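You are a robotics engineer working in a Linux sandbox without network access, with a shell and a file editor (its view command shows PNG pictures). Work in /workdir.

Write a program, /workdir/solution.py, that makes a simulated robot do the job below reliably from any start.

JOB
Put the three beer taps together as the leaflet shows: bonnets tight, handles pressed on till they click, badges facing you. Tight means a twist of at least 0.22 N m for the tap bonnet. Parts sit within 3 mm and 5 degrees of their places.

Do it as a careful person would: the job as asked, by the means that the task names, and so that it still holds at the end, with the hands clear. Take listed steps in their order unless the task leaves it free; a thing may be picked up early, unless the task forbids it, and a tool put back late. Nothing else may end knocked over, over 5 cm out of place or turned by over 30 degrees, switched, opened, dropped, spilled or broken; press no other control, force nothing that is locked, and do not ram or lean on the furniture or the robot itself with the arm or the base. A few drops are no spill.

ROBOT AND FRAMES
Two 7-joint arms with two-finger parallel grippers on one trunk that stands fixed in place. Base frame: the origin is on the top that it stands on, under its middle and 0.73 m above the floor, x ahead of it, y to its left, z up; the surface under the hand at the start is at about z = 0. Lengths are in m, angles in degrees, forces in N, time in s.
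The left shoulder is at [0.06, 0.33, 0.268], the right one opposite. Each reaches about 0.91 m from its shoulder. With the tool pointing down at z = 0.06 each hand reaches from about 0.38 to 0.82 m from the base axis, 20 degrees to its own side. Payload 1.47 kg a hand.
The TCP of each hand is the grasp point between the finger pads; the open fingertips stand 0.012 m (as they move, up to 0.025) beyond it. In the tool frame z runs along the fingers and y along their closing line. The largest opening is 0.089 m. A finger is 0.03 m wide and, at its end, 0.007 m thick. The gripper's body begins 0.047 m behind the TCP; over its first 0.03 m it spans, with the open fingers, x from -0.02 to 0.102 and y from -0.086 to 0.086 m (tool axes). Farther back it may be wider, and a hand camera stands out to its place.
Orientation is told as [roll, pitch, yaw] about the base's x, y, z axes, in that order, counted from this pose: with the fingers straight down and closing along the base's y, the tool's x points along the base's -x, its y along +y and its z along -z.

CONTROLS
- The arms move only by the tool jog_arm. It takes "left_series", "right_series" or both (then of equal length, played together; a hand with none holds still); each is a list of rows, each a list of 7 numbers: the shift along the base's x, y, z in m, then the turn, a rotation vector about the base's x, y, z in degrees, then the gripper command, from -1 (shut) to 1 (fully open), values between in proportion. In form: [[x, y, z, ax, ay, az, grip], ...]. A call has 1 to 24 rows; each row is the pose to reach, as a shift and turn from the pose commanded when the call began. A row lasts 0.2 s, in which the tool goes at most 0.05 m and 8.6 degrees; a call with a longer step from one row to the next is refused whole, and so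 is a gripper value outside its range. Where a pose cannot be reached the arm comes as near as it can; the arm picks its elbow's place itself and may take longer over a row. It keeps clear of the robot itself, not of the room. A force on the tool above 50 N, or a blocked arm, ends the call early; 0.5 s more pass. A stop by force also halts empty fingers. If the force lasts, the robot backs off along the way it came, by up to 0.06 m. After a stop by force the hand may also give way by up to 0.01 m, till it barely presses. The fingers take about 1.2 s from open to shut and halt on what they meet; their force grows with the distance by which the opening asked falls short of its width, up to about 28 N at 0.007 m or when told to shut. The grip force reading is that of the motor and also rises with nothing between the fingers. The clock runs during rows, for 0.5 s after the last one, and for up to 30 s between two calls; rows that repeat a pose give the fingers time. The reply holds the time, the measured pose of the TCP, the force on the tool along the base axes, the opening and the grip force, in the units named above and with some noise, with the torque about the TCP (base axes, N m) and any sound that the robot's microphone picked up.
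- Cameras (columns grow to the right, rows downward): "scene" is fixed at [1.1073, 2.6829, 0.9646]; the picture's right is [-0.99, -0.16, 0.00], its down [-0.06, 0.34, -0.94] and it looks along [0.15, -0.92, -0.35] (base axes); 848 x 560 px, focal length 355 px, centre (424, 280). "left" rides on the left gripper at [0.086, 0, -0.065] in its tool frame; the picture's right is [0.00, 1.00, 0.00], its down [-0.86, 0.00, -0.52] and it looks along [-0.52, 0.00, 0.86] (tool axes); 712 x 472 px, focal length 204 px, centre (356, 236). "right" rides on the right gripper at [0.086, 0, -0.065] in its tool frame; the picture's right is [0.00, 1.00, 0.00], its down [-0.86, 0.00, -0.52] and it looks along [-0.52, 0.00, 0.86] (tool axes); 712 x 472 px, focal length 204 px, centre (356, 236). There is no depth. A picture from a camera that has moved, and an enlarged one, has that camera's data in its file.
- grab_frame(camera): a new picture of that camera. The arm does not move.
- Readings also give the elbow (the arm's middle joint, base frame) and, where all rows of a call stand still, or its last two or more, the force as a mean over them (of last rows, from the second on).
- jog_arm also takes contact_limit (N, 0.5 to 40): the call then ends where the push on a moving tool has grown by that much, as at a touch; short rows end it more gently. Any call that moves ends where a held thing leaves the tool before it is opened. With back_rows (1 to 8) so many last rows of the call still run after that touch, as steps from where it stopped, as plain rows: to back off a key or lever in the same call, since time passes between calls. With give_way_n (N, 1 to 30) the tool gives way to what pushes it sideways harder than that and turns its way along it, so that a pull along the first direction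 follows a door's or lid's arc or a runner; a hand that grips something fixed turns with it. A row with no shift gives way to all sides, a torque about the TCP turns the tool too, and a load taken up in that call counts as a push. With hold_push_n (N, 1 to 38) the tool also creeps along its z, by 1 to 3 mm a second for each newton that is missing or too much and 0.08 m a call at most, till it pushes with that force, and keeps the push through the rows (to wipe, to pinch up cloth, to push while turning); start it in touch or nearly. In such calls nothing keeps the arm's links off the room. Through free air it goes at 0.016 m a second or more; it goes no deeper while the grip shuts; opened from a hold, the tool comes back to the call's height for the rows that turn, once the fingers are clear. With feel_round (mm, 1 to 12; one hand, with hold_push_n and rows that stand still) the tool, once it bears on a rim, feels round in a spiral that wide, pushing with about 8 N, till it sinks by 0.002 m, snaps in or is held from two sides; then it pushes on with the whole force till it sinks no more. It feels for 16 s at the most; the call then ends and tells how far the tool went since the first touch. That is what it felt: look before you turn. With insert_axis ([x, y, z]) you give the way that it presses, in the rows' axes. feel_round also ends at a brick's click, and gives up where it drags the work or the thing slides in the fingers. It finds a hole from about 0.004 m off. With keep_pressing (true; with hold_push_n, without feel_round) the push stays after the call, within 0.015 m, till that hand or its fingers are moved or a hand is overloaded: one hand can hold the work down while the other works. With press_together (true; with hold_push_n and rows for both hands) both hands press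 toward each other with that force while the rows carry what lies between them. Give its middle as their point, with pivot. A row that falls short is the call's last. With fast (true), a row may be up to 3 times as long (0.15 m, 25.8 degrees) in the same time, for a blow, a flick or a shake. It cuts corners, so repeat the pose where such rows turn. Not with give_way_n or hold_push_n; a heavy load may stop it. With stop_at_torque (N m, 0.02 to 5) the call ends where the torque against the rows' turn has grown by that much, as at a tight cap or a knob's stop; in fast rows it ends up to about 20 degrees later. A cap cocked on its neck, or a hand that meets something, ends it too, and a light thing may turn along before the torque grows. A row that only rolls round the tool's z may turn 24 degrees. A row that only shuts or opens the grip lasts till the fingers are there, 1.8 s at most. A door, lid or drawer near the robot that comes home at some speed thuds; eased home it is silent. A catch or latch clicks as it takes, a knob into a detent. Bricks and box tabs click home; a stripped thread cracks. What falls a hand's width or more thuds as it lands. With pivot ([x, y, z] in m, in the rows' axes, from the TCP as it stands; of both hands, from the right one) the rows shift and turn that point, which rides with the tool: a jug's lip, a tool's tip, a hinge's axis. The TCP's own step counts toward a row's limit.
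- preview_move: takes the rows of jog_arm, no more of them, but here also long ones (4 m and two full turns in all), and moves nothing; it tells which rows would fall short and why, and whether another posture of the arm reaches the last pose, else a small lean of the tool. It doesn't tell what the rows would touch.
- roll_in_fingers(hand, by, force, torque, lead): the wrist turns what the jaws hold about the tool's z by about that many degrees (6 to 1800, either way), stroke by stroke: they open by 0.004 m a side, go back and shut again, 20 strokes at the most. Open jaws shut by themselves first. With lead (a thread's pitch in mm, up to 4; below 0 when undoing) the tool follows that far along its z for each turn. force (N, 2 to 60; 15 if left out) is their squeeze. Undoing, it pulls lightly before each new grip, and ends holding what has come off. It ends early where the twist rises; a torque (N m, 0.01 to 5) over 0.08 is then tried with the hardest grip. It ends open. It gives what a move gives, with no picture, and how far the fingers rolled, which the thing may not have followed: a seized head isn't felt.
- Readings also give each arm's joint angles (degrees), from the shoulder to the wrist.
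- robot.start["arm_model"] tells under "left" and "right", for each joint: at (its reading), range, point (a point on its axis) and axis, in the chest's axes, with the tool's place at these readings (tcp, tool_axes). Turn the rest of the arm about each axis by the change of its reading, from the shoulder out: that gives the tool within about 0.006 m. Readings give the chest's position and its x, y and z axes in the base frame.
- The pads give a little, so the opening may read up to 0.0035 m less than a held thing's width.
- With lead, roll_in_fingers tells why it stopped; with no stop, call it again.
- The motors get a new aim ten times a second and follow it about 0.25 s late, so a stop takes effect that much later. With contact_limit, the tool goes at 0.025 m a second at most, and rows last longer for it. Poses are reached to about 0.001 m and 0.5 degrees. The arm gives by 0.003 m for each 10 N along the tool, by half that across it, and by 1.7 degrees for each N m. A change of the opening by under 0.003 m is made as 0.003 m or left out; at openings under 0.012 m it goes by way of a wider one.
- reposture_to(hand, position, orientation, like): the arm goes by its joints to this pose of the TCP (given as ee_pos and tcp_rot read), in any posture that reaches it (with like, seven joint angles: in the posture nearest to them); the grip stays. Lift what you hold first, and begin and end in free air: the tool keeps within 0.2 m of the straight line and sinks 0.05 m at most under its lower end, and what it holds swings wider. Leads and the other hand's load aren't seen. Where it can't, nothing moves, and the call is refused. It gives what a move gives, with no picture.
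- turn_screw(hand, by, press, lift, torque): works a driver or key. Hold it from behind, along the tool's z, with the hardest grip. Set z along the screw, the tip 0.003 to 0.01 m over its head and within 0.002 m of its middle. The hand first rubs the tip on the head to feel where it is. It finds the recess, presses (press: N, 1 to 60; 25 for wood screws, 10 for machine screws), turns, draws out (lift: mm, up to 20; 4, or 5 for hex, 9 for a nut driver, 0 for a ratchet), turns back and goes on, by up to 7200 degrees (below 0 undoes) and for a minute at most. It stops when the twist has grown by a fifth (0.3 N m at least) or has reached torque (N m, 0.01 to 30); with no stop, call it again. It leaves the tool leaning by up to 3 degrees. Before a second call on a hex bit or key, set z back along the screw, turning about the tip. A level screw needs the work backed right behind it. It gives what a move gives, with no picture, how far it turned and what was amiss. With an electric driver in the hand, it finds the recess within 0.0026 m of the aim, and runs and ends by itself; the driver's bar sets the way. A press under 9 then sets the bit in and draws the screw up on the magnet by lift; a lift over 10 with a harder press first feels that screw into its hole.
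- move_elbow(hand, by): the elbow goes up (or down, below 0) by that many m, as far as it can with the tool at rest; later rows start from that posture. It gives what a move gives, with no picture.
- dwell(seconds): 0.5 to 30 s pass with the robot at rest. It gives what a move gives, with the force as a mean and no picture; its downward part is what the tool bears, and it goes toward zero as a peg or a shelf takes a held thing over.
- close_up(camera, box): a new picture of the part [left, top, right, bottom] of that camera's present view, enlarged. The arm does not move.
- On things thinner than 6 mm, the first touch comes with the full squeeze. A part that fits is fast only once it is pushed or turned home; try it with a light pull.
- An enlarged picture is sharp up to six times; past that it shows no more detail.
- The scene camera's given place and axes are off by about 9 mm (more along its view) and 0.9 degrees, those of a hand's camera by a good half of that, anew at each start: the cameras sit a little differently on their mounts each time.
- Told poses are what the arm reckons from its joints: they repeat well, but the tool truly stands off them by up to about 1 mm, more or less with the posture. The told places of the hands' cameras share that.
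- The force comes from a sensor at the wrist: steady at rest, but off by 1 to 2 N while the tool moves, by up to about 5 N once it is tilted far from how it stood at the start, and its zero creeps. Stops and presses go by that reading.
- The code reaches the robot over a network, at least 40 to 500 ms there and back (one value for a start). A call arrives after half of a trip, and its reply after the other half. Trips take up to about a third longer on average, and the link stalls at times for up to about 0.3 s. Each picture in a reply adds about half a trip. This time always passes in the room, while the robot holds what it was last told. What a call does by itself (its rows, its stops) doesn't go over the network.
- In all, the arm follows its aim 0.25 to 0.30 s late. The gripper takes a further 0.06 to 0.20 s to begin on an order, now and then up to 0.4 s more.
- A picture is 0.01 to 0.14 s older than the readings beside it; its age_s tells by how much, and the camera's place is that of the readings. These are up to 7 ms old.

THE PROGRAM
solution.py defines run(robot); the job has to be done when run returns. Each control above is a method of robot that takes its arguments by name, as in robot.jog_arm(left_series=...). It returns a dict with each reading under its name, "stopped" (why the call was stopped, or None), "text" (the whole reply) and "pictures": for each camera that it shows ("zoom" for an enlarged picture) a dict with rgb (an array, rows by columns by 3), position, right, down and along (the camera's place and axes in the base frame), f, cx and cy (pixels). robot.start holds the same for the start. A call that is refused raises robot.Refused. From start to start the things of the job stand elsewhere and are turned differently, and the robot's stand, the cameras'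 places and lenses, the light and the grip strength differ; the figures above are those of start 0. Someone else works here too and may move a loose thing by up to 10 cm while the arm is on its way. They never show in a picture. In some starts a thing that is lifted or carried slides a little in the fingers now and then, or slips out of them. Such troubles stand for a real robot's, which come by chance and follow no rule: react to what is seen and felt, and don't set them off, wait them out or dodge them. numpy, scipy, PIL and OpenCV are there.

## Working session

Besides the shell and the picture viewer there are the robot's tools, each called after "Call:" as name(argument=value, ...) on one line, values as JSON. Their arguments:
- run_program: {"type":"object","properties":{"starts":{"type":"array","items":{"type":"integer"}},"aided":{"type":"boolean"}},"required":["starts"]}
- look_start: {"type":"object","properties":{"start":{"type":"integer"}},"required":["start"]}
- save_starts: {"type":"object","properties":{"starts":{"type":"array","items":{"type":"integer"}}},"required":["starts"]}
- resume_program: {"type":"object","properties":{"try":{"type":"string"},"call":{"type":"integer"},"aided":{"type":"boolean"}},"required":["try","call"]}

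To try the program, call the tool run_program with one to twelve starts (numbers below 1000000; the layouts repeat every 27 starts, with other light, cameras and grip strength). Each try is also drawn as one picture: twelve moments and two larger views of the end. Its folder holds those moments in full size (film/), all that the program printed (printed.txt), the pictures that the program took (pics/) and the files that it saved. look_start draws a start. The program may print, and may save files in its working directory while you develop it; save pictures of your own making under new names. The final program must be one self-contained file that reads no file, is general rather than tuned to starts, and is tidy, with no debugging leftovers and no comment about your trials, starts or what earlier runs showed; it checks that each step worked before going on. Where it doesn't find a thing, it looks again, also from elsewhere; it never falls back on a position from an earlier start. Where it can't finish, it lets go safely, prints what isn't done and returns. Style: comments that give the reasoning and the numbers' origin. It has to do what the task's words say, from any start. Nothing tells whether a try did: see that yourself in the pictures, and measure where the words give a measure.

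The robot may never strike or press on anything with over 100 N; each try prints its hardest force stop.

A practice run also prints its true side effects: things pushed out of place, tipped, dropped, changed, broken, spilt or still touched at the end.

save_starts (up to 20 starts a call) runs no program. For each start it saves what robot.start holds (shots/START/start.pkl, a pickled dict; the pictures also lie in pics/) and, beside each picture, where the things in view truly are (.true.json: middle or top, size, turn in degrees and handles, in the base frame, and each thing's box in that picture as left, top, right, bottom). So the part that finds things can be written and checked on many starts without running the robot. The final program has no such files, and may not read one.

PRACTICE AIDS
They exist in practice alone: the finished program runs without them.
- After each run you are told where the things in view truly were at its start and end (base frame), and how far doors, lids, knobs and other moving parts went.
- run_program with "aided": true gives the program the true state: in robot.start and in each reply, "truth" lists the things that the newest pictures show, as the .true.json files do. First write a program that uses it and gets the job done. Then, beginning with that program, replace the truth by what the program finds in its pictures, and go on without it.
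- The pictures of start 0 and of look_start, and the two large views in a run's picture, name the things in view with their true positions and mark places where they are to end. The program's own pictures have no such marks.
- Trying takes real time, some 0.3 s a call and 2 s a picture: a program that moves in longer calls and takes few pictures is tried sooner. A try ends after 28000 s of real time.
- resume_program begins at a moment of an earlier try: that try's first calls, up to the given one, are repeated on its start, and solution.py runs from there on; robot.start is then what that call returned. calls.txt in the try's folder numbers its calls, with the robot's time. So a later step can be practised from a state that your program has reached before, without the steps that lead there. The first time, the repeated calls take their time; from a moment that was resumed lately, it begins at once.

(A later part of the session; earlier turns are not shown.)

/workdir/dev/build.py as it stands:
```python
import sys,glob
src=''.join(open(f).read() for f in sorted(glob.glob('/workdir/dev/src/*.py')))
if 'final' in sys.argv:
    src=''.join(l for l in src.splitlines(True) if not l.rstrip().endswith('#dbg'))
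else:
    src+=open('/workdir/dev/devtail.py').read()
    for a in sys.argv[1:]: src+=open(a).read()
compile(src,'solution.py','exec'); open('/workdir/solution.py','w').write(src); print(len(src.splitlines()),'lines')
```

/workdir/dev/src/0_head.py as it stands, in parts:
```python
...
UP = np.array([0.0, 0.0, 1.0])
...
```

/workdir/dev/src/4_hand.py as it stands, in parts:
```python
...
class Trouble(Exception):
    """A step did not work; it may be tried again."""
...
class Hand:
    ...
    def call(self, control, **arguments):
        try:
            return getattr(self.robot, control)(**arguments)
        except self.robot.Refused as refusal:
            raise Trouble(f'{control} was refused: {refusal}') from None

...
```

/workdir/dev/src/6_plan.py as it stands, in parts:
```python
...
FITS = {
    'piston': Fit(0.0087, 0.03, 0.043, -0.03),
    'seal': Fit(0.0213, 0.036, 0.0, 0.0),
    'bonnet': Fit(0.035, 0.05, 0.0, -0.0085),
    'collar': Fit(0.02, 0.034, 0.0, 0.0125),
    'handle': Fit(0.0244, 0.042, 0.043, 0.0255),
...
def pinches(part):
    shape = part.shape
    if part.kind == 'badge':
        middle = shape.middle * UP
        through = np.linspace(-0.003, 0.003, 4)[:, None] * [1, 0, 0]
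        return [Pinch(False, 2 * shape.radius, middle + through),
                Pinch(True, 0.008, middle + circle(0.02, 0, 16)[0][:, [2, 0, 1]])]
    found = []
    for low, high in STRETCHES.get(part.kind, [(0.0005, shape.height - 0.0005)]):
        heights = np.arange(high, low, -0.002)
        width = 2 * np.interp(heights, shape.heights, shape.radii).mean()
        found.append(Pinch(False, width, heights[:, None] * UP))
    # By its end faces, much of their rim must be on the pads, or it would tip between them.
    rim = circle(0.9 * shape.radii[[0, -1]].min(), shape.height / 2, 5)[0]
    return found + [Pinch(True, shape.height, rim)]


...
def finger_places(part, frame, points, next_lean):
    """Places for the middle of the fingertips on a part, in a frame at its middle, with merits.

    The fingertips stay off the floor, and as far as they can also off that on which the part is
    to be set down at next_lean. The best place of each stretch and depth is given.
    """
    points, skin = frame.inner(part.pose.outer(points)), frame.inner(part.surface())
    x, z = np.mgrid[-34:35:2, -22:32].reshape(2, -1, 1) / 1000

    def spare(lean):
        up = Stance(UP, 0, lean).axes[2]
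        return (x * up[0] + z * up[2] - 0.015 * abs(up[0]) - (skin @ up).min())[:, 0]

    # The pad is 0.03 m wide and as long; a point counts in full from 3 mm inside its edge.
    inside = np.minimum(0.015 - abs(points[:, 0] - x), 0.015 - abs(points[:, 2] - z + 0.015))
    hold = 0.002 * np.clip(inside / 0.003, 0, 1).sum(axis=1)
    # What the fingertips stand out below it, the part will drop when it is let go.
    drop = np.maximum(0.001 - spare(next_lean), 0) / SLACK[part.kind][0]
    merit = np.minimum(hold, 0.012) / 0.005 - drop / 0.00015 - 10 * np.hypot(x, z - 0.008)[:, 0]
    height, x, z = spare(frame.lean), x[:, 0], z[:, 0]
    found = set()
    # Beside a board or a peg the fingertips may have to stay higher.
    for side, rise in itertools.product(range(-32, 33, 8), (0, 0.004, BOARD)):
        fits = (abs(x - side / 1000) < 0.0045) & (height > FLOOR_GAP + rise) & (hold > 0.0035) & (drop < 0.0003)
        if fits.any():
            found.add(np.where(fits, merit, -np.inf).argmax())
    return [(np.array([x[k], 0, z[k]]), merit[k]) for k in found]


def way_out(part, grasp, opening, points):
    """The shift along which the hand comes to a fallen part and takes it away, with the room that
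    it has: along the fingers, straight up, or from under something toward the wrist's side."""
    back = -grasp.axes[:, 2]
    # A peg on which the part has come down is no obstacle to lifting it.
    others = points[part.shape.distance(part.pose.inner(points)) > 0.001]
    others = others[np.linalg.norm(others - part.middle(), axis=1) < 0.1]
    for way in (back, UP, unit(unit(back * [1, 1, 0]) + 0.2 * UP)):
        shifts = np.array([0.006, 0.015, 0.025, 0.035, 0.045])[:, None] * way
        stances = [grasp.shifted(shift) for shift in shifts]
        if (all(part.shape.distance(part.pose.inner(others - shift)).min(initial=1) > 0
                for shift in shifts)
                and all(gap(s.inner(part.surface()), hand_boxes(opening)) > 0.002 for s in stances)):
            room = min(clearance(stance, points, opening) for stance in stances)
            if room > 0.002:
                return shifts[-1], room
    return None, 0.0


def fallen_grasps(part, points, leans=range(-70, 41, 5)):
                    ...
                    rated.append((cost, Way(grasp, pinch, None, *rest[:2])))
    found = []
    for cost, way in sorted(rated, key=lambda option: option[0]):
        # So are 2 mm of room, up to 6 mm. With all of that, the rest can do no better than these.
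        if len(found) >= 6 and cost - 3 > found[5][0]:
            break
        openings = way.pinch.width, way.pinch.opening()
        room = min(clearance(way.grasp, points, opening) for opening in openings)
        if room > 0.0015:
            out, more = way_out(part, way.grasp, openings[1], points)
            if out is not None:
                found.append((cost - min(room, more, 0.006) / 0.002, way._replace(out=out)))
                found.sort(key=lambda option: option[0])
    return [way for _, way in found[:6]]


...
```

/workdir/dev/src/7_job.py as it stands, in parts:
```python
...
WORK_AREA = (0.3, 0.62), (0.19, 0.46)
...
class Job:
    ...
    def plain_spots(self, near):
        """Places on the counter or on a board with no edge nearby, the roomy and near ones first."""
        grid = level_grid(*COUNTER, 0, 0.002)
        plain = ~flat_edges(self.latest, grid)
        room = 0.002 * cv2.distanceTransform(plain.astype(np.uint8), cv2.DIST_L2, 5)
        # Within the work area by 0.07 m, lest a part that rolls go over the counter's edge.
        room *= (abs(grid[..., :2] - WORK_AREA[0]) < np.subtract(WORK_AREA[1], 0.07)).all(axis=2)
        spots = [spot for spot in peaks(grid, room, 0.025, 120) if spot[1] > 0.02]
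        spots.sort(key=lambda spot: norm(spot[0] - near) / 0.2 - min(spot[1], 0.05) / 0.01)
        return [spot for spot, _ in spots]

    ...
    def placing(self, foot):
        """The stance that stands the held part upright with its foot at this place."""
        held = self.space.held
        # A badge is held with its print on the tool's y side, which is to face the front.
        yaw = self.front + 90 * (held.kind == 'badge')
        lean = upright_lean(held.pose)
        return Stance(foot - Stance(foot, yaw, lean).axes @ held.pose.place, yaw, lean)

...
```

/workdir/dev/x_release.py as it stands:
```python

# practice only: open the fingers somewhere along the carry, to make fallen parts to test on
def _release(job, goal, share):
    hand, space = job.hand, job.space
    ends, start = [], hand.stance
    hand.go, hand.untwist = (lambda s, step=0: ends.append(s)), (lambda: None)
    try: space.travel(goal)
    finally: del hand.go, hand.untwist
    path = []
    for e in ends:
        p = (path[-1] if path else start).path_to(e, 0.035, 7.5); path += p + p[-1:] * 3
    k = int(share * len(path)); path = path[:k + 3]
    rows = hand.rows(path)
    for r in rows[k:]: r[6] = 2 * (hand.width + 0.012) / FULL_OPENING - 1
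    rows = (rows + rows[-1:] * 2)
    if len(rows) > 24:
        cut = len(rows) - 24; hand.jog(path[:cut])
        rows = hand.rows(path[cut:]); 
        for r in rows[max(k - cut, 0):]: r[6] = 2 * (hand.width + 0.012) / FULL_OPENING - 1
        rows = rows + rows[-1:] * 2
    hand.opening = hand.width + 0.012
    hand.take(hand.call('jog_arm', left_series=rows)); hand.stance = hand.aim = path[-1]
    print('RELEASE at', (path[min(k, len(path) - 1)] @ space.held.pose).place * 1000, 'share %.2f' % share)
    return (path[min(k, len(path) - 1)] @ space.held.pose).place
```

```bash
cd /workdir; python3 - <<'E'
s=open('dev/src/6_plan.py').read()
s=s.replace("np.linspace(-0.003, 0.003, 4)[:, None]","np.linspace(-0.0035, 0.0035, 5)[:, None]")
s=s.replace("np.mgrid[-34:35:2, -22:32]","np.mgrid[-34:35, -22:32]")
s=s.replace("if room > 0.002:","if room > 0.001:").replace("if room > 0.0015:","if room > 0.001:")
open('dev/src/6_plan.py','w').write(s)
E
C="6_0 6_2 12_10 17_10 19_10 1_10 2_10 4_10"
(OMP_NUM_THREADS=1 python3 dev/plan_eval.py 0 $C > /tmp/o0 2>&1 & OMP_NUM_THREADS=1 python3 dev/plan_eval.py 1 $C > /tmp/o1 2>&1; wait) ; cat /tmp/o0 /tmp/o1 | sort -k2,2 | sed 's/ -> /→/g'
cat > dev/x_recover.py <<'E'

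_insert = Job.insert
def _dropping(self, mouth, seat):
    kind = self.space.held.kind
    if not hasattr(self, '_rng'):
        self._rng = np.random.default_rng(int(abs(self.hand.robot.start['right_ee_pos'][0]) * 1e4) + _SEED)
        self._todo = {k: int(self._rng.integers(3)) for k in FITS}
    self._todo[kind] -= 1
    if self._todo[kind] == -1:
        _release(self, self.placing(mouth + 0.024 * UP), self._rng.uniform(0.15, 0.6))
        self.space.held = None; self.hand.holds = 0; self.missing = True
        self.hand.call('dwell', seconds=3)
        raise Trouble('released for practice')
    return _insert(self, mouth, seat)
Job.insert = _dropping
_SEED = 1
E
python3 dev/build.py dev/x_release.py dev/x_recover.py; (OMP_NUM_THREADS=1 python3 dev/dry.py 0 2 5 9 | grep -o '!!![^,]*' & OMP_NUM_THREADS=1 python3 dev/dry.py 3 7 13 19| grep -o '!!![^,]*'; wait)
```

```text
12_10 bad (319,570,12) t102: [y-157 l0>-12 r1 w60→362,265] [y-129 l35>-55 r0 w60→392,254] OK 9s
17_10 bad (347,479,10) t97: [y-208 l35>29 r1 w60→426,282] [y-192 l35>-55 r0 w60→414,306] OK 8s
19_10 bad (360,551,16) t70: [y-173 l15>-55 r0 w60→399,822] OK 3s
1_10 bad (335,534,20) t105: [y-174 l15>30 r1 w60→410,250] [y-317 l35>-55 r0 w60→416,280] OK 5s
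2_10 bad (398,642,17) t105: [y-190 l-5>17 r1 w60→415,838] [y-58 l35>-55 r0 w60→395,838] OK 10s
4_10 bad (321,639,12) t92: STUCK 6s
6_0 pis (211,469,8) t90: [y-251 l0>0 r1 w77→414,446] [y-236 l35>-55 r0 w16→417,426] OK 7s
6_2 sea (159,460,11) t89: STUCK 2s
2318 lines
```

```bash
cd /workdir; python3 - <<'E'
s=open('dev/src/7_job.py').read()
s=s.replace('''        # Within the work area by 0.07 m, lest a part that rolls go over the counter's edge.
        room *= (abs(grid[..., :2] - WORK_AREA[0]) < np.subtract(WORK_AREA[1], 0.07)).all(axis=2)
''','''        # Well inside the work area, so that the part stays off the counter's edge and the leaning
        # hand off what else lies about.
        room *= (abs(grid[..., :2] - WORK_AREA[0]) < np.multiply(WORK_AREA[1], 0.68)).all(axis=2)
''').replace("np.multiply(WORK_AREA[1], 0.68)","np.subtract(WORK_AREA[1], (0.07, 0.12))")
open('dev/src/7_job.py','w').write(s)
E
python3 dev/build.py dev/x_release.py dev/x_recover.py; cp -r dev/src dev/src_031
```

```text
2319 lines
```

Call:
run_program(starts=[54,55,57,58,60,61,66,71], aided=true)

```text
start 54: the program ran to its end; ended at 3158 s after 1850 calls; force stops 1, the hardest at 57 N; side effects: none; picture: runs/031_start54/film.png
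truly, at the start (base frame, m): tap piston middle [0.196, 0.294, 0.047], turned 73.0 degrees; red seal middle [0.258, 0.275, 0.013], turned 73.0 degrees; brass collar middle [0.304, 0.822, 0.014], turned 92.0 degrees; teal badge middle [0.411, 0.732, 0.048], turned 84.0 degrees; tap piston middle [0.212, 0.346, 0.047], turned 73.0 degrees; red seal middle [0.274, 0.328, 0.013], turned 73.0 degrees; brass collar middle [0.303, 0.877, 0.014], turned 92.0 degrees; orange badge middle [0.392, 0.553, 0.048], turned 84.0 degrees; tap piston middle [0.227, 0.399, 0.047], turned 73.0 degrees; red seal middle [0.29, 0.38, 0.013], turned 73.0 degrees; brass collar middle [0.301, 0.932, 0.014], turned 92.0 degrees; purple badge middle [0.401, 0.642, 0.048], turned 84.0 degrees; tap bonnet middle [0.316, 0.252, 0.019], turned 73.0 degrees; teal tap handle middle [0.237, 0.875, 0.049], turned 92.0 degrees; tap bonnet middle [0.333, 0.31, 0.019], turned 73.0 degrees; orange tap handle middle [0.235, 0.93, 0.049], turned 92.0 degrees
truly, at the end (base frame, m): teal badge middle [0.19, 0.55, 0.14], turned 90.0 degrees; orange badge middle [0.19, 0.64, 0.14], turned 90.0 degrees; brass collar middle [0.261, 0.551, 0.124], turned 54.0 degrees; purple badge middle [0.19, 0.73, 0.14], turned 90.0 degrees; tap bonnet middle [0.26, 0.73, 0.107], turned 104.0 degrees; teal tap handle middle [0.261, 0.551, 0.172], turned 35.0 degrees; tap bonnet middle [0.26, 0.64, 0.108], turned -100.0 degrees; orange tap handle middle [0.261, 0.641, 0.172], turned 33.0 degrees; tap bonnet middle [0.26, 0.55, 0.107], turned 35.0 degrees; purple tap handle middle [0.26, 0.73, 0.172], turned -46.0 degrees; leaflet middle [0.031, 0.681, 0.133], turned 93.0 degrees; teal t-shirt middle [0.295, -0.132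, 0.026], its own corners (two of the hem, then the upper outer ends) [[0.35, -0.109, 0.006], [0.325, -0.156, 0.002], [0.286, -0.098, 0.001], [0.297, -0.278, 0.007]], the middle of its top edge [0.256, -0.17, 0.002], 21% lying open; handle board middle [0.27, 0.876, 0.009], turned 92.0 degrees; regatta trophy middle [-0.15, 0.842, 0.429], turned 90.0 degrees; badge rest middle [0.401, 0.642, 0.01], turned 84.0 degrees
.39  0.  ] 0.85
grip badge yaw -134 lean 10 0.0081 0.008 27.7 [-0.4 -0.4 -0.3] [-62.1, 40.4, 7.7, 85.0, -7.3, 64.9, -6.0]
set down 3.7740977098103397 [-0.2 -0.1  1. ] [-64.3, 40.5, 16.4, 87.4, -23.7, 58.5, -58.5]
   fallen [('3.23', '0.65', 0, 137), ('3.21', '0.65', 0, 138), ('3.20', '0.65', 0, 138), ('3.19', '0.65', 0, 137)]
identify badge [417.12 825.85  39.81] [417.27 825.79  39.73] tilt 1 head 138 support 0.65 colour 0.91 4
     truth [0.417, 0.826, 0.04] tilt 0 yaw -20.0
located badge purple [416.66 825.68   0.82] moved [-0.99  0.24  0.59] tilt 0 0.62
   print 60 2.0
   print 60 108.0
last look badge [0.96 0.32 0.  ] 0.74
grip badge yaw -200 lean 0 0.0081 0.008 28.1 [-0.6 -0.5 -0.4] [-56.1, 36.0, 2.2, 90.6, -1.5, 53.8, -73.8]
     truth-minus-belief [ 0.12  0.35 -0.92] tilt 0
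down badge depth 15.1 of 16.4 [-0.1 -0.2  2.5]
seated at [-0.1   0.56  1.28] [-1.2 -2.9  8.5] 3
check badge [-0.31  0.46  0.55] tilt 0.1 0.75
   print 60 48.0
All three taps are put together.
real time 3331

start 55: the program ran to its end; ended at 244 s after 154 calls; force stops 0; side effects: none; picture: runs/031_start55/film.png
truly, at the start (base frame, m): tap piston middle [0.221, 0.345, 0.047], turned 82.0 degrees; red seal middle [0.286, 0.336, 0.013], turned 82.0 degrees; brass collar middle [0.291, 0.834, 0.014], turned 92.0 degrees; teal badge middle [0.357, 0.729, 0.048], turned 90.0 degrees; tap piston middle [0.229, 0.399, 0.047], turned 82.0 degrees; red seal middle [0.293, 0.39, 0.013], turned 82.0 degrees; brass collar middle [0.289, 0.889, 0.014], turned 92.0 degrees; orange badge middle [0.357, 0.549, 0.048], turned 90.0 degrees; tap piston middle [0.237, 0.454, 0.047], turned 82.0 degrees; red seal middle [0.301, 0.445, 0.013], turned 82.0 degrees; brass collar middle [0.287, 0.944, 0.014], turned 92.0 degrees; purple badge middle [0.357, 0.639, 0.048], turned 90.0 degrees; tap bonnet middle [0.346, 0.322, 0.019], turned 82.0 degrees; teal tap handle middle [0.223, 0.886, 0.049], turned 92.0 degrees; tap bonnet middle [0.355, 0.382, 0.019], turned 82.0 degrees; orange tap handle middle [0.221, 0.941, 0.049], turned 92.0 degrees
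truly, at the end (base frame, m): tap piston middle [0.221, 0.345, 0.047], turned 82.0 degrees; red seal middle [0.286, 0.336, 0.013], turned 82.0 degrees; teal badge middle [0.357, 0.729, 0.048], turned 90.0 degrees; tap piston middle [0.26, 0.55, 0.114], turned 59.0 degrees; red seal middle [0.293, 0.39, 0.013], turned 82.0 degrees; orange badge middle [0.357, 0.549, 0.048], turned 90.0 degrees; tap piston middle [0.172, 0.464, 0.008], turned 121.0 degrees; red seal middle [0.301, 0.445, 0.013], turned 82.0 degrees; purple badge middle [0.357, 0.639, 0.048], turned 90.0 degrees; tap bonnet middle [0.346, 0.322, 0.019], turned 82.0 degrees; tap bonnet middle [0.355, 0.382, 0.019], turned 82.0 degrees; tap bonnet middle [0.363, 0.442, 0.019], turned 82.0 degrees; piston board middle [0.293, 0.39, 0.009], turned 82.0 degrees; leaflet middle [0.049, 0.679, 0.133], turned 83.0 degrees; teal t-shirt middle [0.295, -0.132, 0.026], its own corners (two of the hem, then the upper outer ends) [[0.35, -0.109, 0.006], [0.325, -0.156, 0.002], [0.286, -0.098, 0.001], [0.297, -0.278, 0.007]], the middle of its top edge [0.256, -0.17, 0.002], 21% lying open; badge rest middle [0.357, 0.639, 0.01], turned 90.0 degrees
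8] tilt 90 yaw 121.0
     truth piston board [0.293, 0.39, 0.009] tilt 0 yaw 82.0
===== piston middle 234.4
   ELBOW [-0.1338, 0.1849, 0.442] [0.1995, 0.4599, 0.1259] [-40.2, -64.0, -16.1, 178.6, -6.6, 62.4, 105.4]
Stopped: stopped in row 7 (left hand): the arm was blocked (forearm on something outside); the commanded pose is now the measured one
   ELBOW [-0.134, 0.1849, 0.4411] [0.1993, 0.46, 0.1256] [-40.6, -64.1, -17.3, 178.7, -6.5, 62.4, 104.4]
   ELBOW [-0.1349, 0.1991, 0.45] [0.1996, 0.4593, 0.3208] [-36.2, -62.2, -10.1, 146.3, 0.4, 92.2, 109.0]
Not done: piston of the middle tap, piston of the right tap, seal of the left tap, seal of the middle tap, seal of the right tap, bonnet of the left tap, bonnet of the middle tap, bonnet of the right tap, collar of the left tap, collar of the middle tap, collar of the right tap, handle of the left tap, handle of the middle tap, handle of the right tap, badge of the left tap, badge of the middle tap, badge of the right tap
real time 353

start 57: the program ran to its end; ended at 1157 s after 913 calls; force stops 0; side effects: none; picture: runs/031_start57/film.png
truly, at the start (base frame, m): tap piston middle [0.232, 0.248, 0.047], turned 121.0 degrees; red seal middle [0.288, 0.281, 0.013], turned 121.0 degrees; brass collar middle [0.32, 0.866, 0.014], turned 100.0 degrees; teal badge middle [0.419, 0.7, 0.048], turned 80.0 degrees; tap piston middle [0.204, 0.295, 0.047], turned 121.0 degrees; red seal middle [0.259, 0.329, 0.013], turned 121.0 degrees; brass collar middle [0.31, 0.921, 0.014], turned 100.0 degrees; orange badge middle [0.389, 0.523, 0.048], turned 80.0 degrees; tap piston middle [0.175, 0.342, 0.047], turned 121.0 degrees; red seal middle [0.231, 0.376, 0.013], turned 121.0 degrees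; brass collar middle [0.301, 0.975, 0.014], turned 100.0 degrees; purple badge middle [0.404, 0.611, 0.048], turned 80.0 degrees; tap bonnet middle [0.344, 0.308, 0.019], turned 121.0 degrees; teal tap handle middle [0.245, 0.91, 0.049], turned 100.0 degrees; tap bonnet middle [0.313, 0.36, 0.019], turned 121.0 degrees; orange tap handle middle [0.236, 0.964, 0.049], turned 100.0 degrees
truly, at the end (base frame, m): brass collar middle [0.32, 0.866, 0.014], turned 100.0 degrees; teal badge middle [0.19, 0.551, 0.14], turned 90.0 degrees; tap piston middle [0.26, 0.64, 0.114], turned 149.0 degrees; brass collar middle [0.261, 0.55, 0.124], turned 63.0 degrees; orange badge middle [0.389, 0.523, 0.048], turned 80.0 degrees; tap piston middle [0.26, 0.73, 0.114], turned -12.0 degrees; brass collar middle [0.363, 0.648, 0.006], turned -125.0 degrees; purple badge middle [0.404, 0.611, 0.048], turned 80.0 degrees; teal tap handle middle [0.262, 0.55, 0.172], turned 42.0 degrees; tap bonnet middle [0.313, 0.36, 0.019], turned 121.0 degrees; orange tap handle middle [0.236, 0.964, 0.049], turned 100.0 degrees; purple tap handle middle [0.254, 0.855, 0.049], turned 100.0 degrees; leaflet middle [0.062, 0.698, 0.133], turned 89.0 degrees; teal t-shirt middle [0.295, -0.132, 0.026], its own corners (two of the hem, then the upper outer ends) [[0.35, -0.109, 0.006], [0.325, -0.156, 0.002], [0.286, -0.098, 0.001], [0.297, -0.278, 0.007]], the middle of its top edge [0.256, -0.17, 0.002], 21% lying open; badge rest middle [0.404, 0.611, 0.01], turned 80.0 degrees; piston board middle [0.259, 0.329, 0.009], turned 121.0 degrees
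27.4 [-0.1 -0.4 -0.1] [-71.7, 36.2, -0.8, 91.9, 0.5, 52.1, -15.3]
     truth-minus-belief [ 0.67 -0.2   0.  ] tilt 0
down handle depth 20.5 of 21.4 [0.2 0.4 0.6]
seated at [ 0.78  0.42 -0.77] [-0.3 -0.6 21.9] 1
check handle [0.65 0.11 0.01] tilt 0.0 0.50
===== badge left 1108.2
located badge teal [418.8  699.64   8.1 ] moved [-0.12 -0.45 -1.14] tilt 0 0.64
   print 60 71.5
last look badge [-0.15  0.15  0.  ] 0.55
grip badge yaw -100 lean 0 0.008 0.008 28.2 [ 0.  -0.8  0.1] [-47.3, 18.7, 1.6, 116.7, -0.8, 44.7, 35.1]
     truth-minus-belief [0.22 0.28 0.4 ] tilt 0
down badge depth 16.3 of 16.6 [ 0.3  0.5 -0.3]
seated at [ 0.83  0.46 -0.07] [-0.8 -2.5  6.1] 1
check badge [0.02 0.41 0.34] tilt 0.0 0.62
   print 60 70.0
Not done: seal of the middle tap, seal of the right tap, bonnet of the middle tap, bonnet of the right tap, collar of the middle tap, collar of the right tap, handle of the middle tap, handle of the right tap, badge of the middle tap, badge of the right tap
real time 1362

start 58: the program ran to its end; ended at 1442 s after 968 calls; force stops 0; side effects: none; picture: runs/031_start58/film.png
truly, at the start (base frame, m): tap piston middle [0.231, 0.307, 0.047], turned 70.0 degrees; red seal middle [0.292, 0.285, 0.013], turned 70.0 degrees; teal badge middle [0.371, 0.702, 0.048], turned 82.0 degrees; tap piston middle [0.249, 0.359, 0.047], turned 70.0 degrees; red seal middle [0.31, 0.337, 0.013], turned 70.0 degrees; brass collar middle [0.391, 0.903, 0.014], turned 96.0 degrees; orange badge middle [0.348, 0.523, 0.048], turned 82.0 degrees; tap piston middle [0.267, 0.411, 0.047], turned 70.0 degrees; red seal middle [0.329, 0.389, 0.013], turned 70.0 degrees; brass collar middle [0.385, 0.958, 0.014], turned 96.0 degrees; purple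 badge middle [0.36, 0.612, 0.048], turned 82.0 degrees; tap bonnet middle [0.348, 0.259, 0.019], turned 70.0 degrees; teal tap handle middle [0.325, 0.896, 0.049], turned 96.0 degrees; tap bonnet middle [0.369, 0.316, 0.019], turned 70.0 degrees; orange tap handle middle [0.319, 0.95, 0.049], turned 96.0 degrees; tap bonnet middle [0.389, 0.373, 0.019], turned 70.0 degrees
truly, at the end (base frame, m): tap piston middle [0.417, 0.456, 0.008], turned -116.0 degrees; red seal middle [0.292, 0.285, 0.013], turned 70.0 degrees; brass collar middle [0.397, 0.848, 0.014], turned 96.0 degrees; teal badge middle [0.372, 0.701, 0.048], turned 83.0 degrees; tap piston middle [0.26, 0.64, 0.114], turned 77.0 degrees; brass collar middle [0.391, 0.903, 0.014], turned 96.0 degrees; orange badge middle [0.348, 0.523, 0.048], turned 82.0 degrees; purple badge middle [0.356, 0.613, 0.047], turned 83.0 degrees; tap bonnet middle [0.348, 0.259, 0.019], turned 70.0 degrees; teal tap handle middle [0.321, 0.64, 0.011], turned -177.0 degrees; tap bonnet middle [0.369, 0.316, 0.019], turned 70.0 degrees; orange tap handle middle [0.319, 0.95, 0.049], turned 96.0 degrees; purple tap handle middle [0.331, 0.841, 0.049], turned 96.0 degrees; teal t-shirt middle [0.295, -0.132, 0.026], its own corners (two of the hem, then the upper outer ends) [[0.35, -0.109, 0.006], [0.325, -0.156, 0.002], [0.286, -0.098, 0.001], [0.297, -0.278, 0.007]], the middle of its top edge [0.256, -0.17, 0.002], 21% lying open; badge rest middle [0.36, 0.612, 0.01], turned 83.0 degrees; leaflet middle [0.024, 0.634, 0.133], turned 88.0 degrees
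hud, thud']
RELEASE at [274.13 687.85 162.54] share 0.54
handle of the left tap: released for practice
     at [265.9 636.7 239.2] 0.0365 call 926
     truth teal tap handle [0.321, 0.64, 0.011] tilt 87 yaw -177.0
     truth orange tap handle [0.319, 0.95, 0.049] tilt 0 yaw 96.0
===== handle left 1365.1
   spot [318. 654.  14.] 78.3
   fallen [('3.54', '0.71', 87, -81), ('3.50', '0.70', 87, -81), ('1.85', '0.37', 84, -82), ('1.84', '0.38', 93, 90)]
identify handle [318. 654.  14.] [320.88 640.38  10.77] tilt 87 head -81 support 0.71 colour 0.45 4
     truth [0.321, 0.64, 0.011] tilt 87 yaw -177.0
A handle lies where the fingers cannot get at it.
Not done: piston of the right tap, seal of the middle tap, seal of the right tap, bonnet of the middle tap, bonnet of the right tap, collar of the middle tap, collar of the right tap, handle of the left tap, handle of the middle tap, handle of the right tap, badge of the left tap, badge of the middle tap, badge of the right tap
real time 1603

start 60: the program ran to its end; ended at 2860 s after 1453 calls; force stops 0; side effects: none; picture: runs/031_start60/film.png
truly, at the start (base frame, m): tap piston middle [0.237, 0.284, 0.047], turned 105.0 degrees; red seal middle [0.299, 0.302, 0.013], turned 105.0 degrees; brass collar middle [0.358, 0.823, 0.014], turned 74.0 degrees; teal badge middle [0.368, 0.727, 0.048], turned 97.0 degrees; tap piston middle [0.222, 0.337, 0.047], turned 105.0 degrees; red seal middle [0.285, 0.355, 0.013], turned 105.0 degrees; orange badge middle [0.388, 0.548, 0.048], turned 97.0 degrees; tap piston middle [0.207, 0.39, 0.047], turned 105.0 degrees; red seal middle [0.27, 0.408, 0.013], turned 105.0 degrees; purple badge middle [0.378, 0.638, 0.048], turned 97.0 degrees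; tap bonnet middle [0.36, 0.313, 0.019], turned 105.0 degrees; teal tap handle middle [0.309, 0.894, 0.049], turned 74.0 degrees; tap bonnet middle [0.344, 0.371, 0.019], turned 105.0 degrees; orange tap handle middle [0.324, 0.947, 0.049], turned 74.0 degrees; tap bonnet middle [0.328, 0.429, 0.019], turned 105.0 degrees; purple tap handle middle [0.294, 0.841, 0.049], turned 74.0 degrees
truly, at the end (base frame, m): brass collar middle [0.358, 0.823, 0.014], turned 74.0 degrees; teal badge middle [0.376, 0.727, 0.047], turned 101.0 degrees; brass collar middle [0.261, 0.64, 0.124], turned 75.0 degrees; orange badge middle [0.409, 0.55, 0.047], turned 101.0 degrees; tap piston middle [0.26, 0.73, 0.114], turned 138.0 degrees; red seal middle [0.342, 0.482, 0.005], turned -67.0 degrees; brass collar middle [0.261, 0.551, 0.124], turned 44.0 degrees; purple badge middle [0.384, 0.637, 0.047], turned 101.0 degrees; tap bonnet middle [0.26, 0.55, 0.107], turned 123.0 degrees; teal tap handle middle [0.261, 0.551, 0.172], turned 23.0 degrees; tap bonnet middle [0.26, 0.64, 0.107], turned 134.0 degrees; orange tap handle middle [0.262, 0.641, 0.172], turned -113.0 degrees; tap bonnet middle [0.328, 0.429, 0.019], turned 105.0 degrees; purple tap handle middle [0.294, 0.841, 0.049], turned 74.0 degrees; teal t-shirt middle [0.295, -0.132, 0.026], its own corners (two of the hem, then the upper outer ends) [[0.35, -0.109, 0.006], [0.325, -0.156, 0.002], [0.286, -0.098, 0.001], [0.297, -0.278, 0.007]], the middle of its top edge [0.256, -0.17, 0.002], 21% lying open; badge rest middle [0.388, 0.637, 0.01], turned 101.0 degrees
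3', 82, -136), ('0.59', '0.12', 104, 164)]
identify badge [272. 414.  14.] [235.2  402.74  16.49] tilt 76 head -135 support 0.14 colour 0.14 4
   spot [412. 590.  14.] 89.0
   fallen [('1.48', '0.30', 2, -23), ('1.28', '0.26', 2, -42), ('1.20', '0.24', 3, -45), ('1.04', '0.21', 1, -27)]
   fallen [('1.48', '0.30', 2, -23), ('1.28', '0.26', 2, -42), ('1.20', '0.24', 3, -45), ('1.04', '0.21', 1, -27)]
identify badge [412. 590.  14.] [412.43 550.64  48.31] tilt 3 head -23 support 0.30 colour 0.81 4
     truth [0.409, 0.55, 0.047] tilt 8 yaw 101.0
stock 4 [('bon', 327, 429, 9)]
stock 4 [('col', 357, 822, 9), ('han', 293, 840, 9)]
stock 4 [('sea', 341, 482, 1)]
stock 5 [('bon', 328, 429, 10), ('bon', 323, 429, -1)]
stock 5 [('col', 357, 823, 8), ('han', 294, 841, 10)]
stock 5 [('sea', 342, 482, 2)]
Not done: seal of the right tap, bonnet of the right tap, collar of the right tap, handle of the right tap, badge of the left tap, badge of the middle tap, badge of the right tap
real time 3958

start 61: the program ran to its end; ended at 2902 s after 1614 calls; force stops 0; side effects: none; picture: runs/031_start61/film.png
truly, at the start (base frame, m): tap piston middle [0.206, 0.297, 0.047], turned 87.0 degrees; red seal middle [0.271, 0.294, 0.013], turned 87.0 degrees; brass collar middle [0.415, 0.868, 0.014], turned 94.0 degrees; teal badge middle [0.365, 0.716, 0.048], turned 92.0 degrees; tap piston middle [0.209, 0.352, 0.047], turned 87.0 degrees; red seal middle [0.274, 0.349, 0.013], turned 87.0 degrees; brass collar middle [0.411, 0.922, 0.014], turned 94.0 degrees; orange badge middle [0.371, 0.536, 0.048], turned 92.0 degrees; tap piston middle [0.212, 0.407, 0.047], turned 87.0 degrees; red seal middle [0.277, 0.404, 0.013], turned 87.0 degrees; purple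 badge middle [0.368, 0.626, 0.048], turned 92.0 degrees; tap bonnet middle [0.333, 0.286, 0.019], turned 87.0 degrees; teal tap handle middle [0.345, 0.918, 0.049], turned 94.0 degrees; tap bonnet middle [0.336, 0.346, 0.019], turned 87.0 degrees; orange tap handle middle [0.341, 0.972, 0.049], turned 94.0 degrees; tap bonnet middle [0.339, 0.406, 0.019], turned 87.0 degrees
truly, at the end (base frame, m): brass collar middle [0.26, 0.641, 0.124], turned 72.0 degrees; teal badge middle [0.338, 0.685, 0.016], turned 14.0 degrees; brass collar middle [0.26, 0.73, 0.124], turned -22.0 degrees; orange badge middle [0.19, 0.64, 0.14], turned 90.0 degrees; purple badge middle [0.191, 0.729, 0.14], turned 90.0 degrees; tap bonnet middle [0.26, 0.73, 0.107], turned 100.0 degrees; teal tap handle middle [0.261, 0.55, 0.172], turned 43.0 degrees; tap bonnet middle [0.26, 0.64, 0.107], turned 116.0 degrees; orange tap handle middle [0.261, 0.64, 0.172], turned 100.0 degrees; purple tap handle middle [0.26, 0.73, 0.172], turned 46.0 degrees; leaflet middle [0.05, 0.668, 0.133], turned 88.0 degrees; teal t-shirt middle [0.295, -0.132, 0.026], its own corners (two of the hem, then the upper outer ends) [[0.35, -0.109, 0.006], [0.325, -0.156, 0.002], [0.286, -0.098, 0.001], [0.297, -0.278, 0.007]], the middle of its top edge [0.256, -0.17, 0.002], 21% lying open; regatta trophy middle [-0.15, 0.842, 0.429], turned 90.0 degrees; badge rest middle [0.368, 0.626, 0.01], turned 92.0 degrees; handle board middle [0.374, 0.927, 0.009], turned 93.0 degrees
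t it.
===== badge middle 2655.4
located badge orange [371.14 536.13   7.98] moved [0.44 0.38 0.21] tilt 0 0.69
   print 60 84.0
last look badge [-0.15 -0.01  0.  ] 0.69
grip badge yaw -88 lean 0 0.0081 0.008 28.3 [-0.7 -0.6  0.8] [-31.4, -5.0, -2.2, 147.5, -0.1, 37.4, 58.1]
     truth-minus-belief [-0.38 -0.44  0.62] tilt 0
down badge depth 15.8 of 16.5 [2.3 0.5 1.8]
seated at [0.61 0.87 0.54] [-1.2 -2.8  9.7] 3
check badge [-0.42 -0.04  0.53] tilt 0.0 0.70
   print 60 77.5
===== badge right 2845.9
located badge purple [368.52 626.21   8.  ] moved [0.56 0.45 0.2 ] tilt 0 0.68
   print 60 73.0
last look badge [-0.01 -0.23  0.  ] 0.56
grip badge yaw -88 lean 0 0.0081 0.008 28.1 [-0.3 -0.3  1. ] [-49.4, 4.5, 5.6, 136.2, -0.9, 39.5, 48.6]
     truth-minus-belief [ 0.24 -0.1  -0.1 ] tilt 0
down badge depth 15.8 of 16.5 [0.3 0.1 2. ]
seated at [ 0.51 -0.1   0.72] [-0.4 -1.9  6.6] 3
check badge [ 0.97 -0.16  0.49] tilt 0.3 0.64
   print 60 76.0
Not done: badge of the left tap
real time 3728

start 66: the program ran to its end; ended at 4182 s after 2205 calls; force stops 0; side effects: none; picture: runs/031_start66/film.png
truly, at the start (base frame, m): tap piston middle [0.285, 0.331, 0.047], turned 101.0 degrees; red seal middle [0.349, 0.344, 0.013], turned 101.0 degrees; brass collar middle [0.348, 0.821, 0.014], turned 85.0 degrees; teal badge middle [0.352, 0.726, 0.048], turned 107.0 degrees; tap piston middle [0.275, 0.385, 0.047], turned 101.0 degrees; red seal middle [0.338, 0.397, 0.013], turned 101.0 degrees; brass collar middle [0.353, 0.876, 0.014], turned 85.0 degrees; orange badge middle [0.403, 0.554, 0.048], turned 107.0 degrees; tap piston middle [0.264, 0.439, 0.047], turned 101.0 degrees; red seal middle [0.328, 0.451, 0.013], turned 101.0 degrees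; brass collar middle [0.357, 0.93, 0.014], turned 85.0 degrees; purple badge middle [0.377, 0.64, 0.048], turned 107.0 degrees; tap bonnet middle [0.411, 0.35, 0.019], turned 101.0 degrees; teal tap handle middle [0.287, 0.881, 0.049], turned 85.0 degrees; tap bonnet middle [0.399, 0.41, 0.019], turned 101.0 degrees; orange tap handle middle [0.292, 0.936, 0.049], turned 85.0 degrees
truly, at the end (base frame, m): brass collar middle [0.26, 0.64, 0.124], turned 71.0 degrees; teal badge middle [0.351, 0.726, 0.048], turned 107.0 degrees; brass collar middle [0.26, 0.73, 0.124], turned 124.0 degrees; orange badge middle [0.146, 0.656, 0.026], turned -43.0 degrees; brass collar middle [0.259, 0.551, 0.124], turned 47.0 degrees; purple badge middle [0.372, 0.639, 0.047], turned 107.0 degrees; tap bonnet middle [0.26, 0.64, 0.107], turned 160.0 degrees; teal tap handle middle [0.258, 0.552, 0.172], turned 47.0 degrees; tap bonnet middle [0.26, 0.73, 0.108], turned 169.0 degrees; orange tap handle middle [0.26, 0.64, 0.172], turned 29.0 degrees; tap bonnet middle [0.26, 0.55, 0.107], turned 166.0 degrees; purple tap handle middle [0.26, 0.73, 0.172], turned 35.0 degrees; teal t-shirt middle [0.295, -0.132, 0.026], its own corners (two of the hem, then the upper outer ends) [[0.35, -0.109, 0.006], [0.325, -0.156, 0.002], [0.286, -0.098, 0.001], [0.297, -0.278, 0.007]], the middle of its top edge [0.256, -0.17, 0.002], 21% lying open; badge rest middle [0.377, 0.64, 0.01], turned 107.0 degrees; piston board middle [0.338, 0.397, 0.009], turned 101.0 degrees; folded teal t-shirt middle [0.305, -0.467, 0.031], turned 91.0 degrees
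3 356.56   3.16] tilt 92 head -169 support 0.14 colour 0.00 4
   spot [386. 420.  14.] 90.6
   fallen [('0.48', '0.10', 89, 128), ('0.45', '0.09', 89, 131), ('0.39', '0.08', 93, 103), ('0.37', '0.07', 91, 71)]
   fallen [('0.75', '0.15', 126, 93), ('0.48', '0.10', 89, 128), ('0.48', '0.10', 89, 128), ('0.45', '0.09', 89, 131)]
identify badge [386. 420.  14.] [352.33 444.65  31.63] tilt 126 head 94 support 0.15 colour 0.00 4
   spot [336. 406.  14.] 82.7
   fallen [('0.49', '0.10', 91, 16), ('0.45', '0.09', 93, 16), ('0.42', '0.09', 92, 43), ('0.40', '0.08', 96, -120)]
   fallen [('0.95', '0.20', 56, 20), ('0.90', '0.18', 127, -167), ('0.90', '0.18', 127, -170), ('0.85', '0.17', 127, -171)]
identify badge [336. 406.  14.] [301.81 381.4   40.77] tilt 56 head 21 support 0.20 colour 0.00 4
stock 1 [('col', 287, 332, 3)]
stock 1 []
stock 1 []
stock 1 [('col', 287, 332, 2)]
stock 1 []
stock 1 []
Not done: badge of the left tap, badge of the middle tap, badge of the right tap
real time 5542

start 71: the program ran to its end; ended at 2775 s after 1551 calls; force stops 0; side effects: none; picture: runs/031_start71/film.png
truly, at the start (base frame, m): tap piston middle [0.264, 0.294, 0.047], turned 121.0 degrees; red seal middle [0.319, 0.327, 0.013], turned 121.0 degrees; teal badge middle [0.422, 0.774, 0.048], turned 92.0 degrees; tap piston middle [0.235, 0.341, 0.047], turned 121.0 degrees; red seal middle [0.291, 0.375, 0.013], turned 121.0 degrees; orange badge middle [0.428, 0.594, 0.048], turned 92.0 degrees; tap piston middle [0.207, 0.388, 0.047], turned 121.0 degrees; red seal middle [0.263, 0.422, 0.013], turned 121.0 degrees; brass collar middle [0.281, 0.956, 0.014], turned 112.0 degrees; purple badge middle [0.425, 0.684, 0.048], turned 92.0 degrees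; tap bonnet middle [0.375, 0.355, 0.019], turned 121.0 degrees; teal tap handle middle [0.241, 0.88, 0.049], turned 112.0 degrees; tap bonnet middle [0.344, 0.407, 0.019], turned 121.0 degrees; orange tap handle middle [0.22, 0.931, 0.049], turned 112.0 degrees; tap bonnet middle [0.313, 0.458, 0.019], turned 121.0 degrees; purple tap handle middle [0.262, 0.829, 0.049], turned 112.0 degrees
truly, at the end (base frame, m): brass collar middle [0.26, 0.64, 0.124], turned 70.0 degrees; teal badge middle [0.212, 0.679, 0.014], turned -135.0 degrees; tap piston middle [0.26, 0.64, 0.114], turned 77.0 degrees; brass collar middle [0.261, 0.731, 0.124], turned 97.0 degrees; orange badge middle [0.428, 0.594, 0.048], turned 92.0 degrees; tap piston middle [0.26, 0.731, 0.114], turned 108.0 degrees; brass collar middle [0.261, 0.55, 0.124], turned 56.0 degrees; purple badge middle [0.425, 0.684, 0.048], turned 92.0 degrees; tap bonnet middle [0.26, 0.55, 0.107], turned 108.0 degrees; teal tap handle middle [0.261, 0.55, 0.172], turned 41.0 degrees; tap bonnet middle [0.26, 0.64, 0.108], turned 140.0 degrees; orange tap handle middle [0.154, 0.822, 0.011], turned -4.0 degrees; tap bonnet middle [0.26, 0.73, 0.108], turned 171.0 degrees; purple tap handle middle [0.272, 0.837, 0.05], turned 113.0 degrees; teal t-shirt middle [0.295, -0.132, 0.026], its own corners (two of the hem, then the upper outer ends) [[0.35, -0.109, 0.006], [0.325, -0.156, 0.002], [0.286, -0.098, 0.001], [0.297, -0.278, 0.007]], the middle of its top edge [0.256, -0.17, 0.002], 21% lying open; badge rest middle [0.425, 0.684, 0.01], turned 92.0 degrees
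spot [360. 366.  14.] 94.7
   spot [292. 382.  14.] 92.4
   fallen [('0.40', '0.08', 84, -68), ('0.30', '0.06', 85, -70), ('0.28', '0.06', 87, 113), ('0.22', '0.04', 89, 106)]
   fallen [('0.70', '0.15', 124, 83), ('0.44', '0.09', 99, -63), ('0.40', '0.08', 84, -68), ('0.39', '0.08', 74, 88)]
identify badge [292. 382.  14.] [283.61 419.5   42.44] tilt 125 head 83 support 0.15 colour 0.00 4
   spot [316. 336.  14.] 91.6
   fallen [('0.55', '0.11', 89, 120), ('0.53', '0.11', 93, 118), ('0.51', '0.10', 93, -15), ('0.50', '0.10', 91, 118)]
   fallen [('0.60', '0.12', 73, -172), ('0.59', '0.12', 107, -106), ('0.57', '0.12', 89, -156), ('0.56', '0.11', 106, -99)]
identify badge [316. 336.  14.] [290.35 303.01  15.42] tilt 73 head -173 support 0.12 colour 0.00 4
stock 1 []
stock 1 []
stock 1 []
stock 1 []
stock 1 []
stock 1 [('bad', 427, 593, 8)]
Not done: handle of the middle tap, handle of the right tap, badge of the left tap, badge of the middle tap, badge of the right tap
real time 3675
```

```bash
cd /workdir; ls; ls dev dev/src; wc -l dev/src/*.py; ls runs | tail -20
```

```text
data
dev
pics
runs
shots
solution.py
start0
dev:
ba.py
base.py
build.py
devtail.py
dry.py
exp.py
lib.py
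mkdata.py
off.py
plan_eval.py
sheet.py
src
src_028
src_031
src_old
truth.py
vis.py
x_drops.py
x_handpic.py
x_recover.py
x_release.py

dev/src:
0_head.py
1_shapes.py
2_vision.py
3_find.py
4_hand.py
5_space.py
6_plan.py
7_job.py
    92 dev/src/0_head.py
   191 dev/src/1_shapes.py
   209 dev/src/2_vision.py
   311 dev/src/3_find.py
   301 dev/src/4_hand.py
   165 dev/src/5_space.py
   254 dev/src/6_plan.py
   683 dev/src/7_job.py
  2206 total
029_start1
029_start10
029_start12
029_start13
029_start17
029_start19
029_start2
029_start3
029_start4
029_start6
029_start7
030_start1
031_start54
031_start55
031_start57
031_start58
031_start60
031_start61
031_start66
031_start71
```

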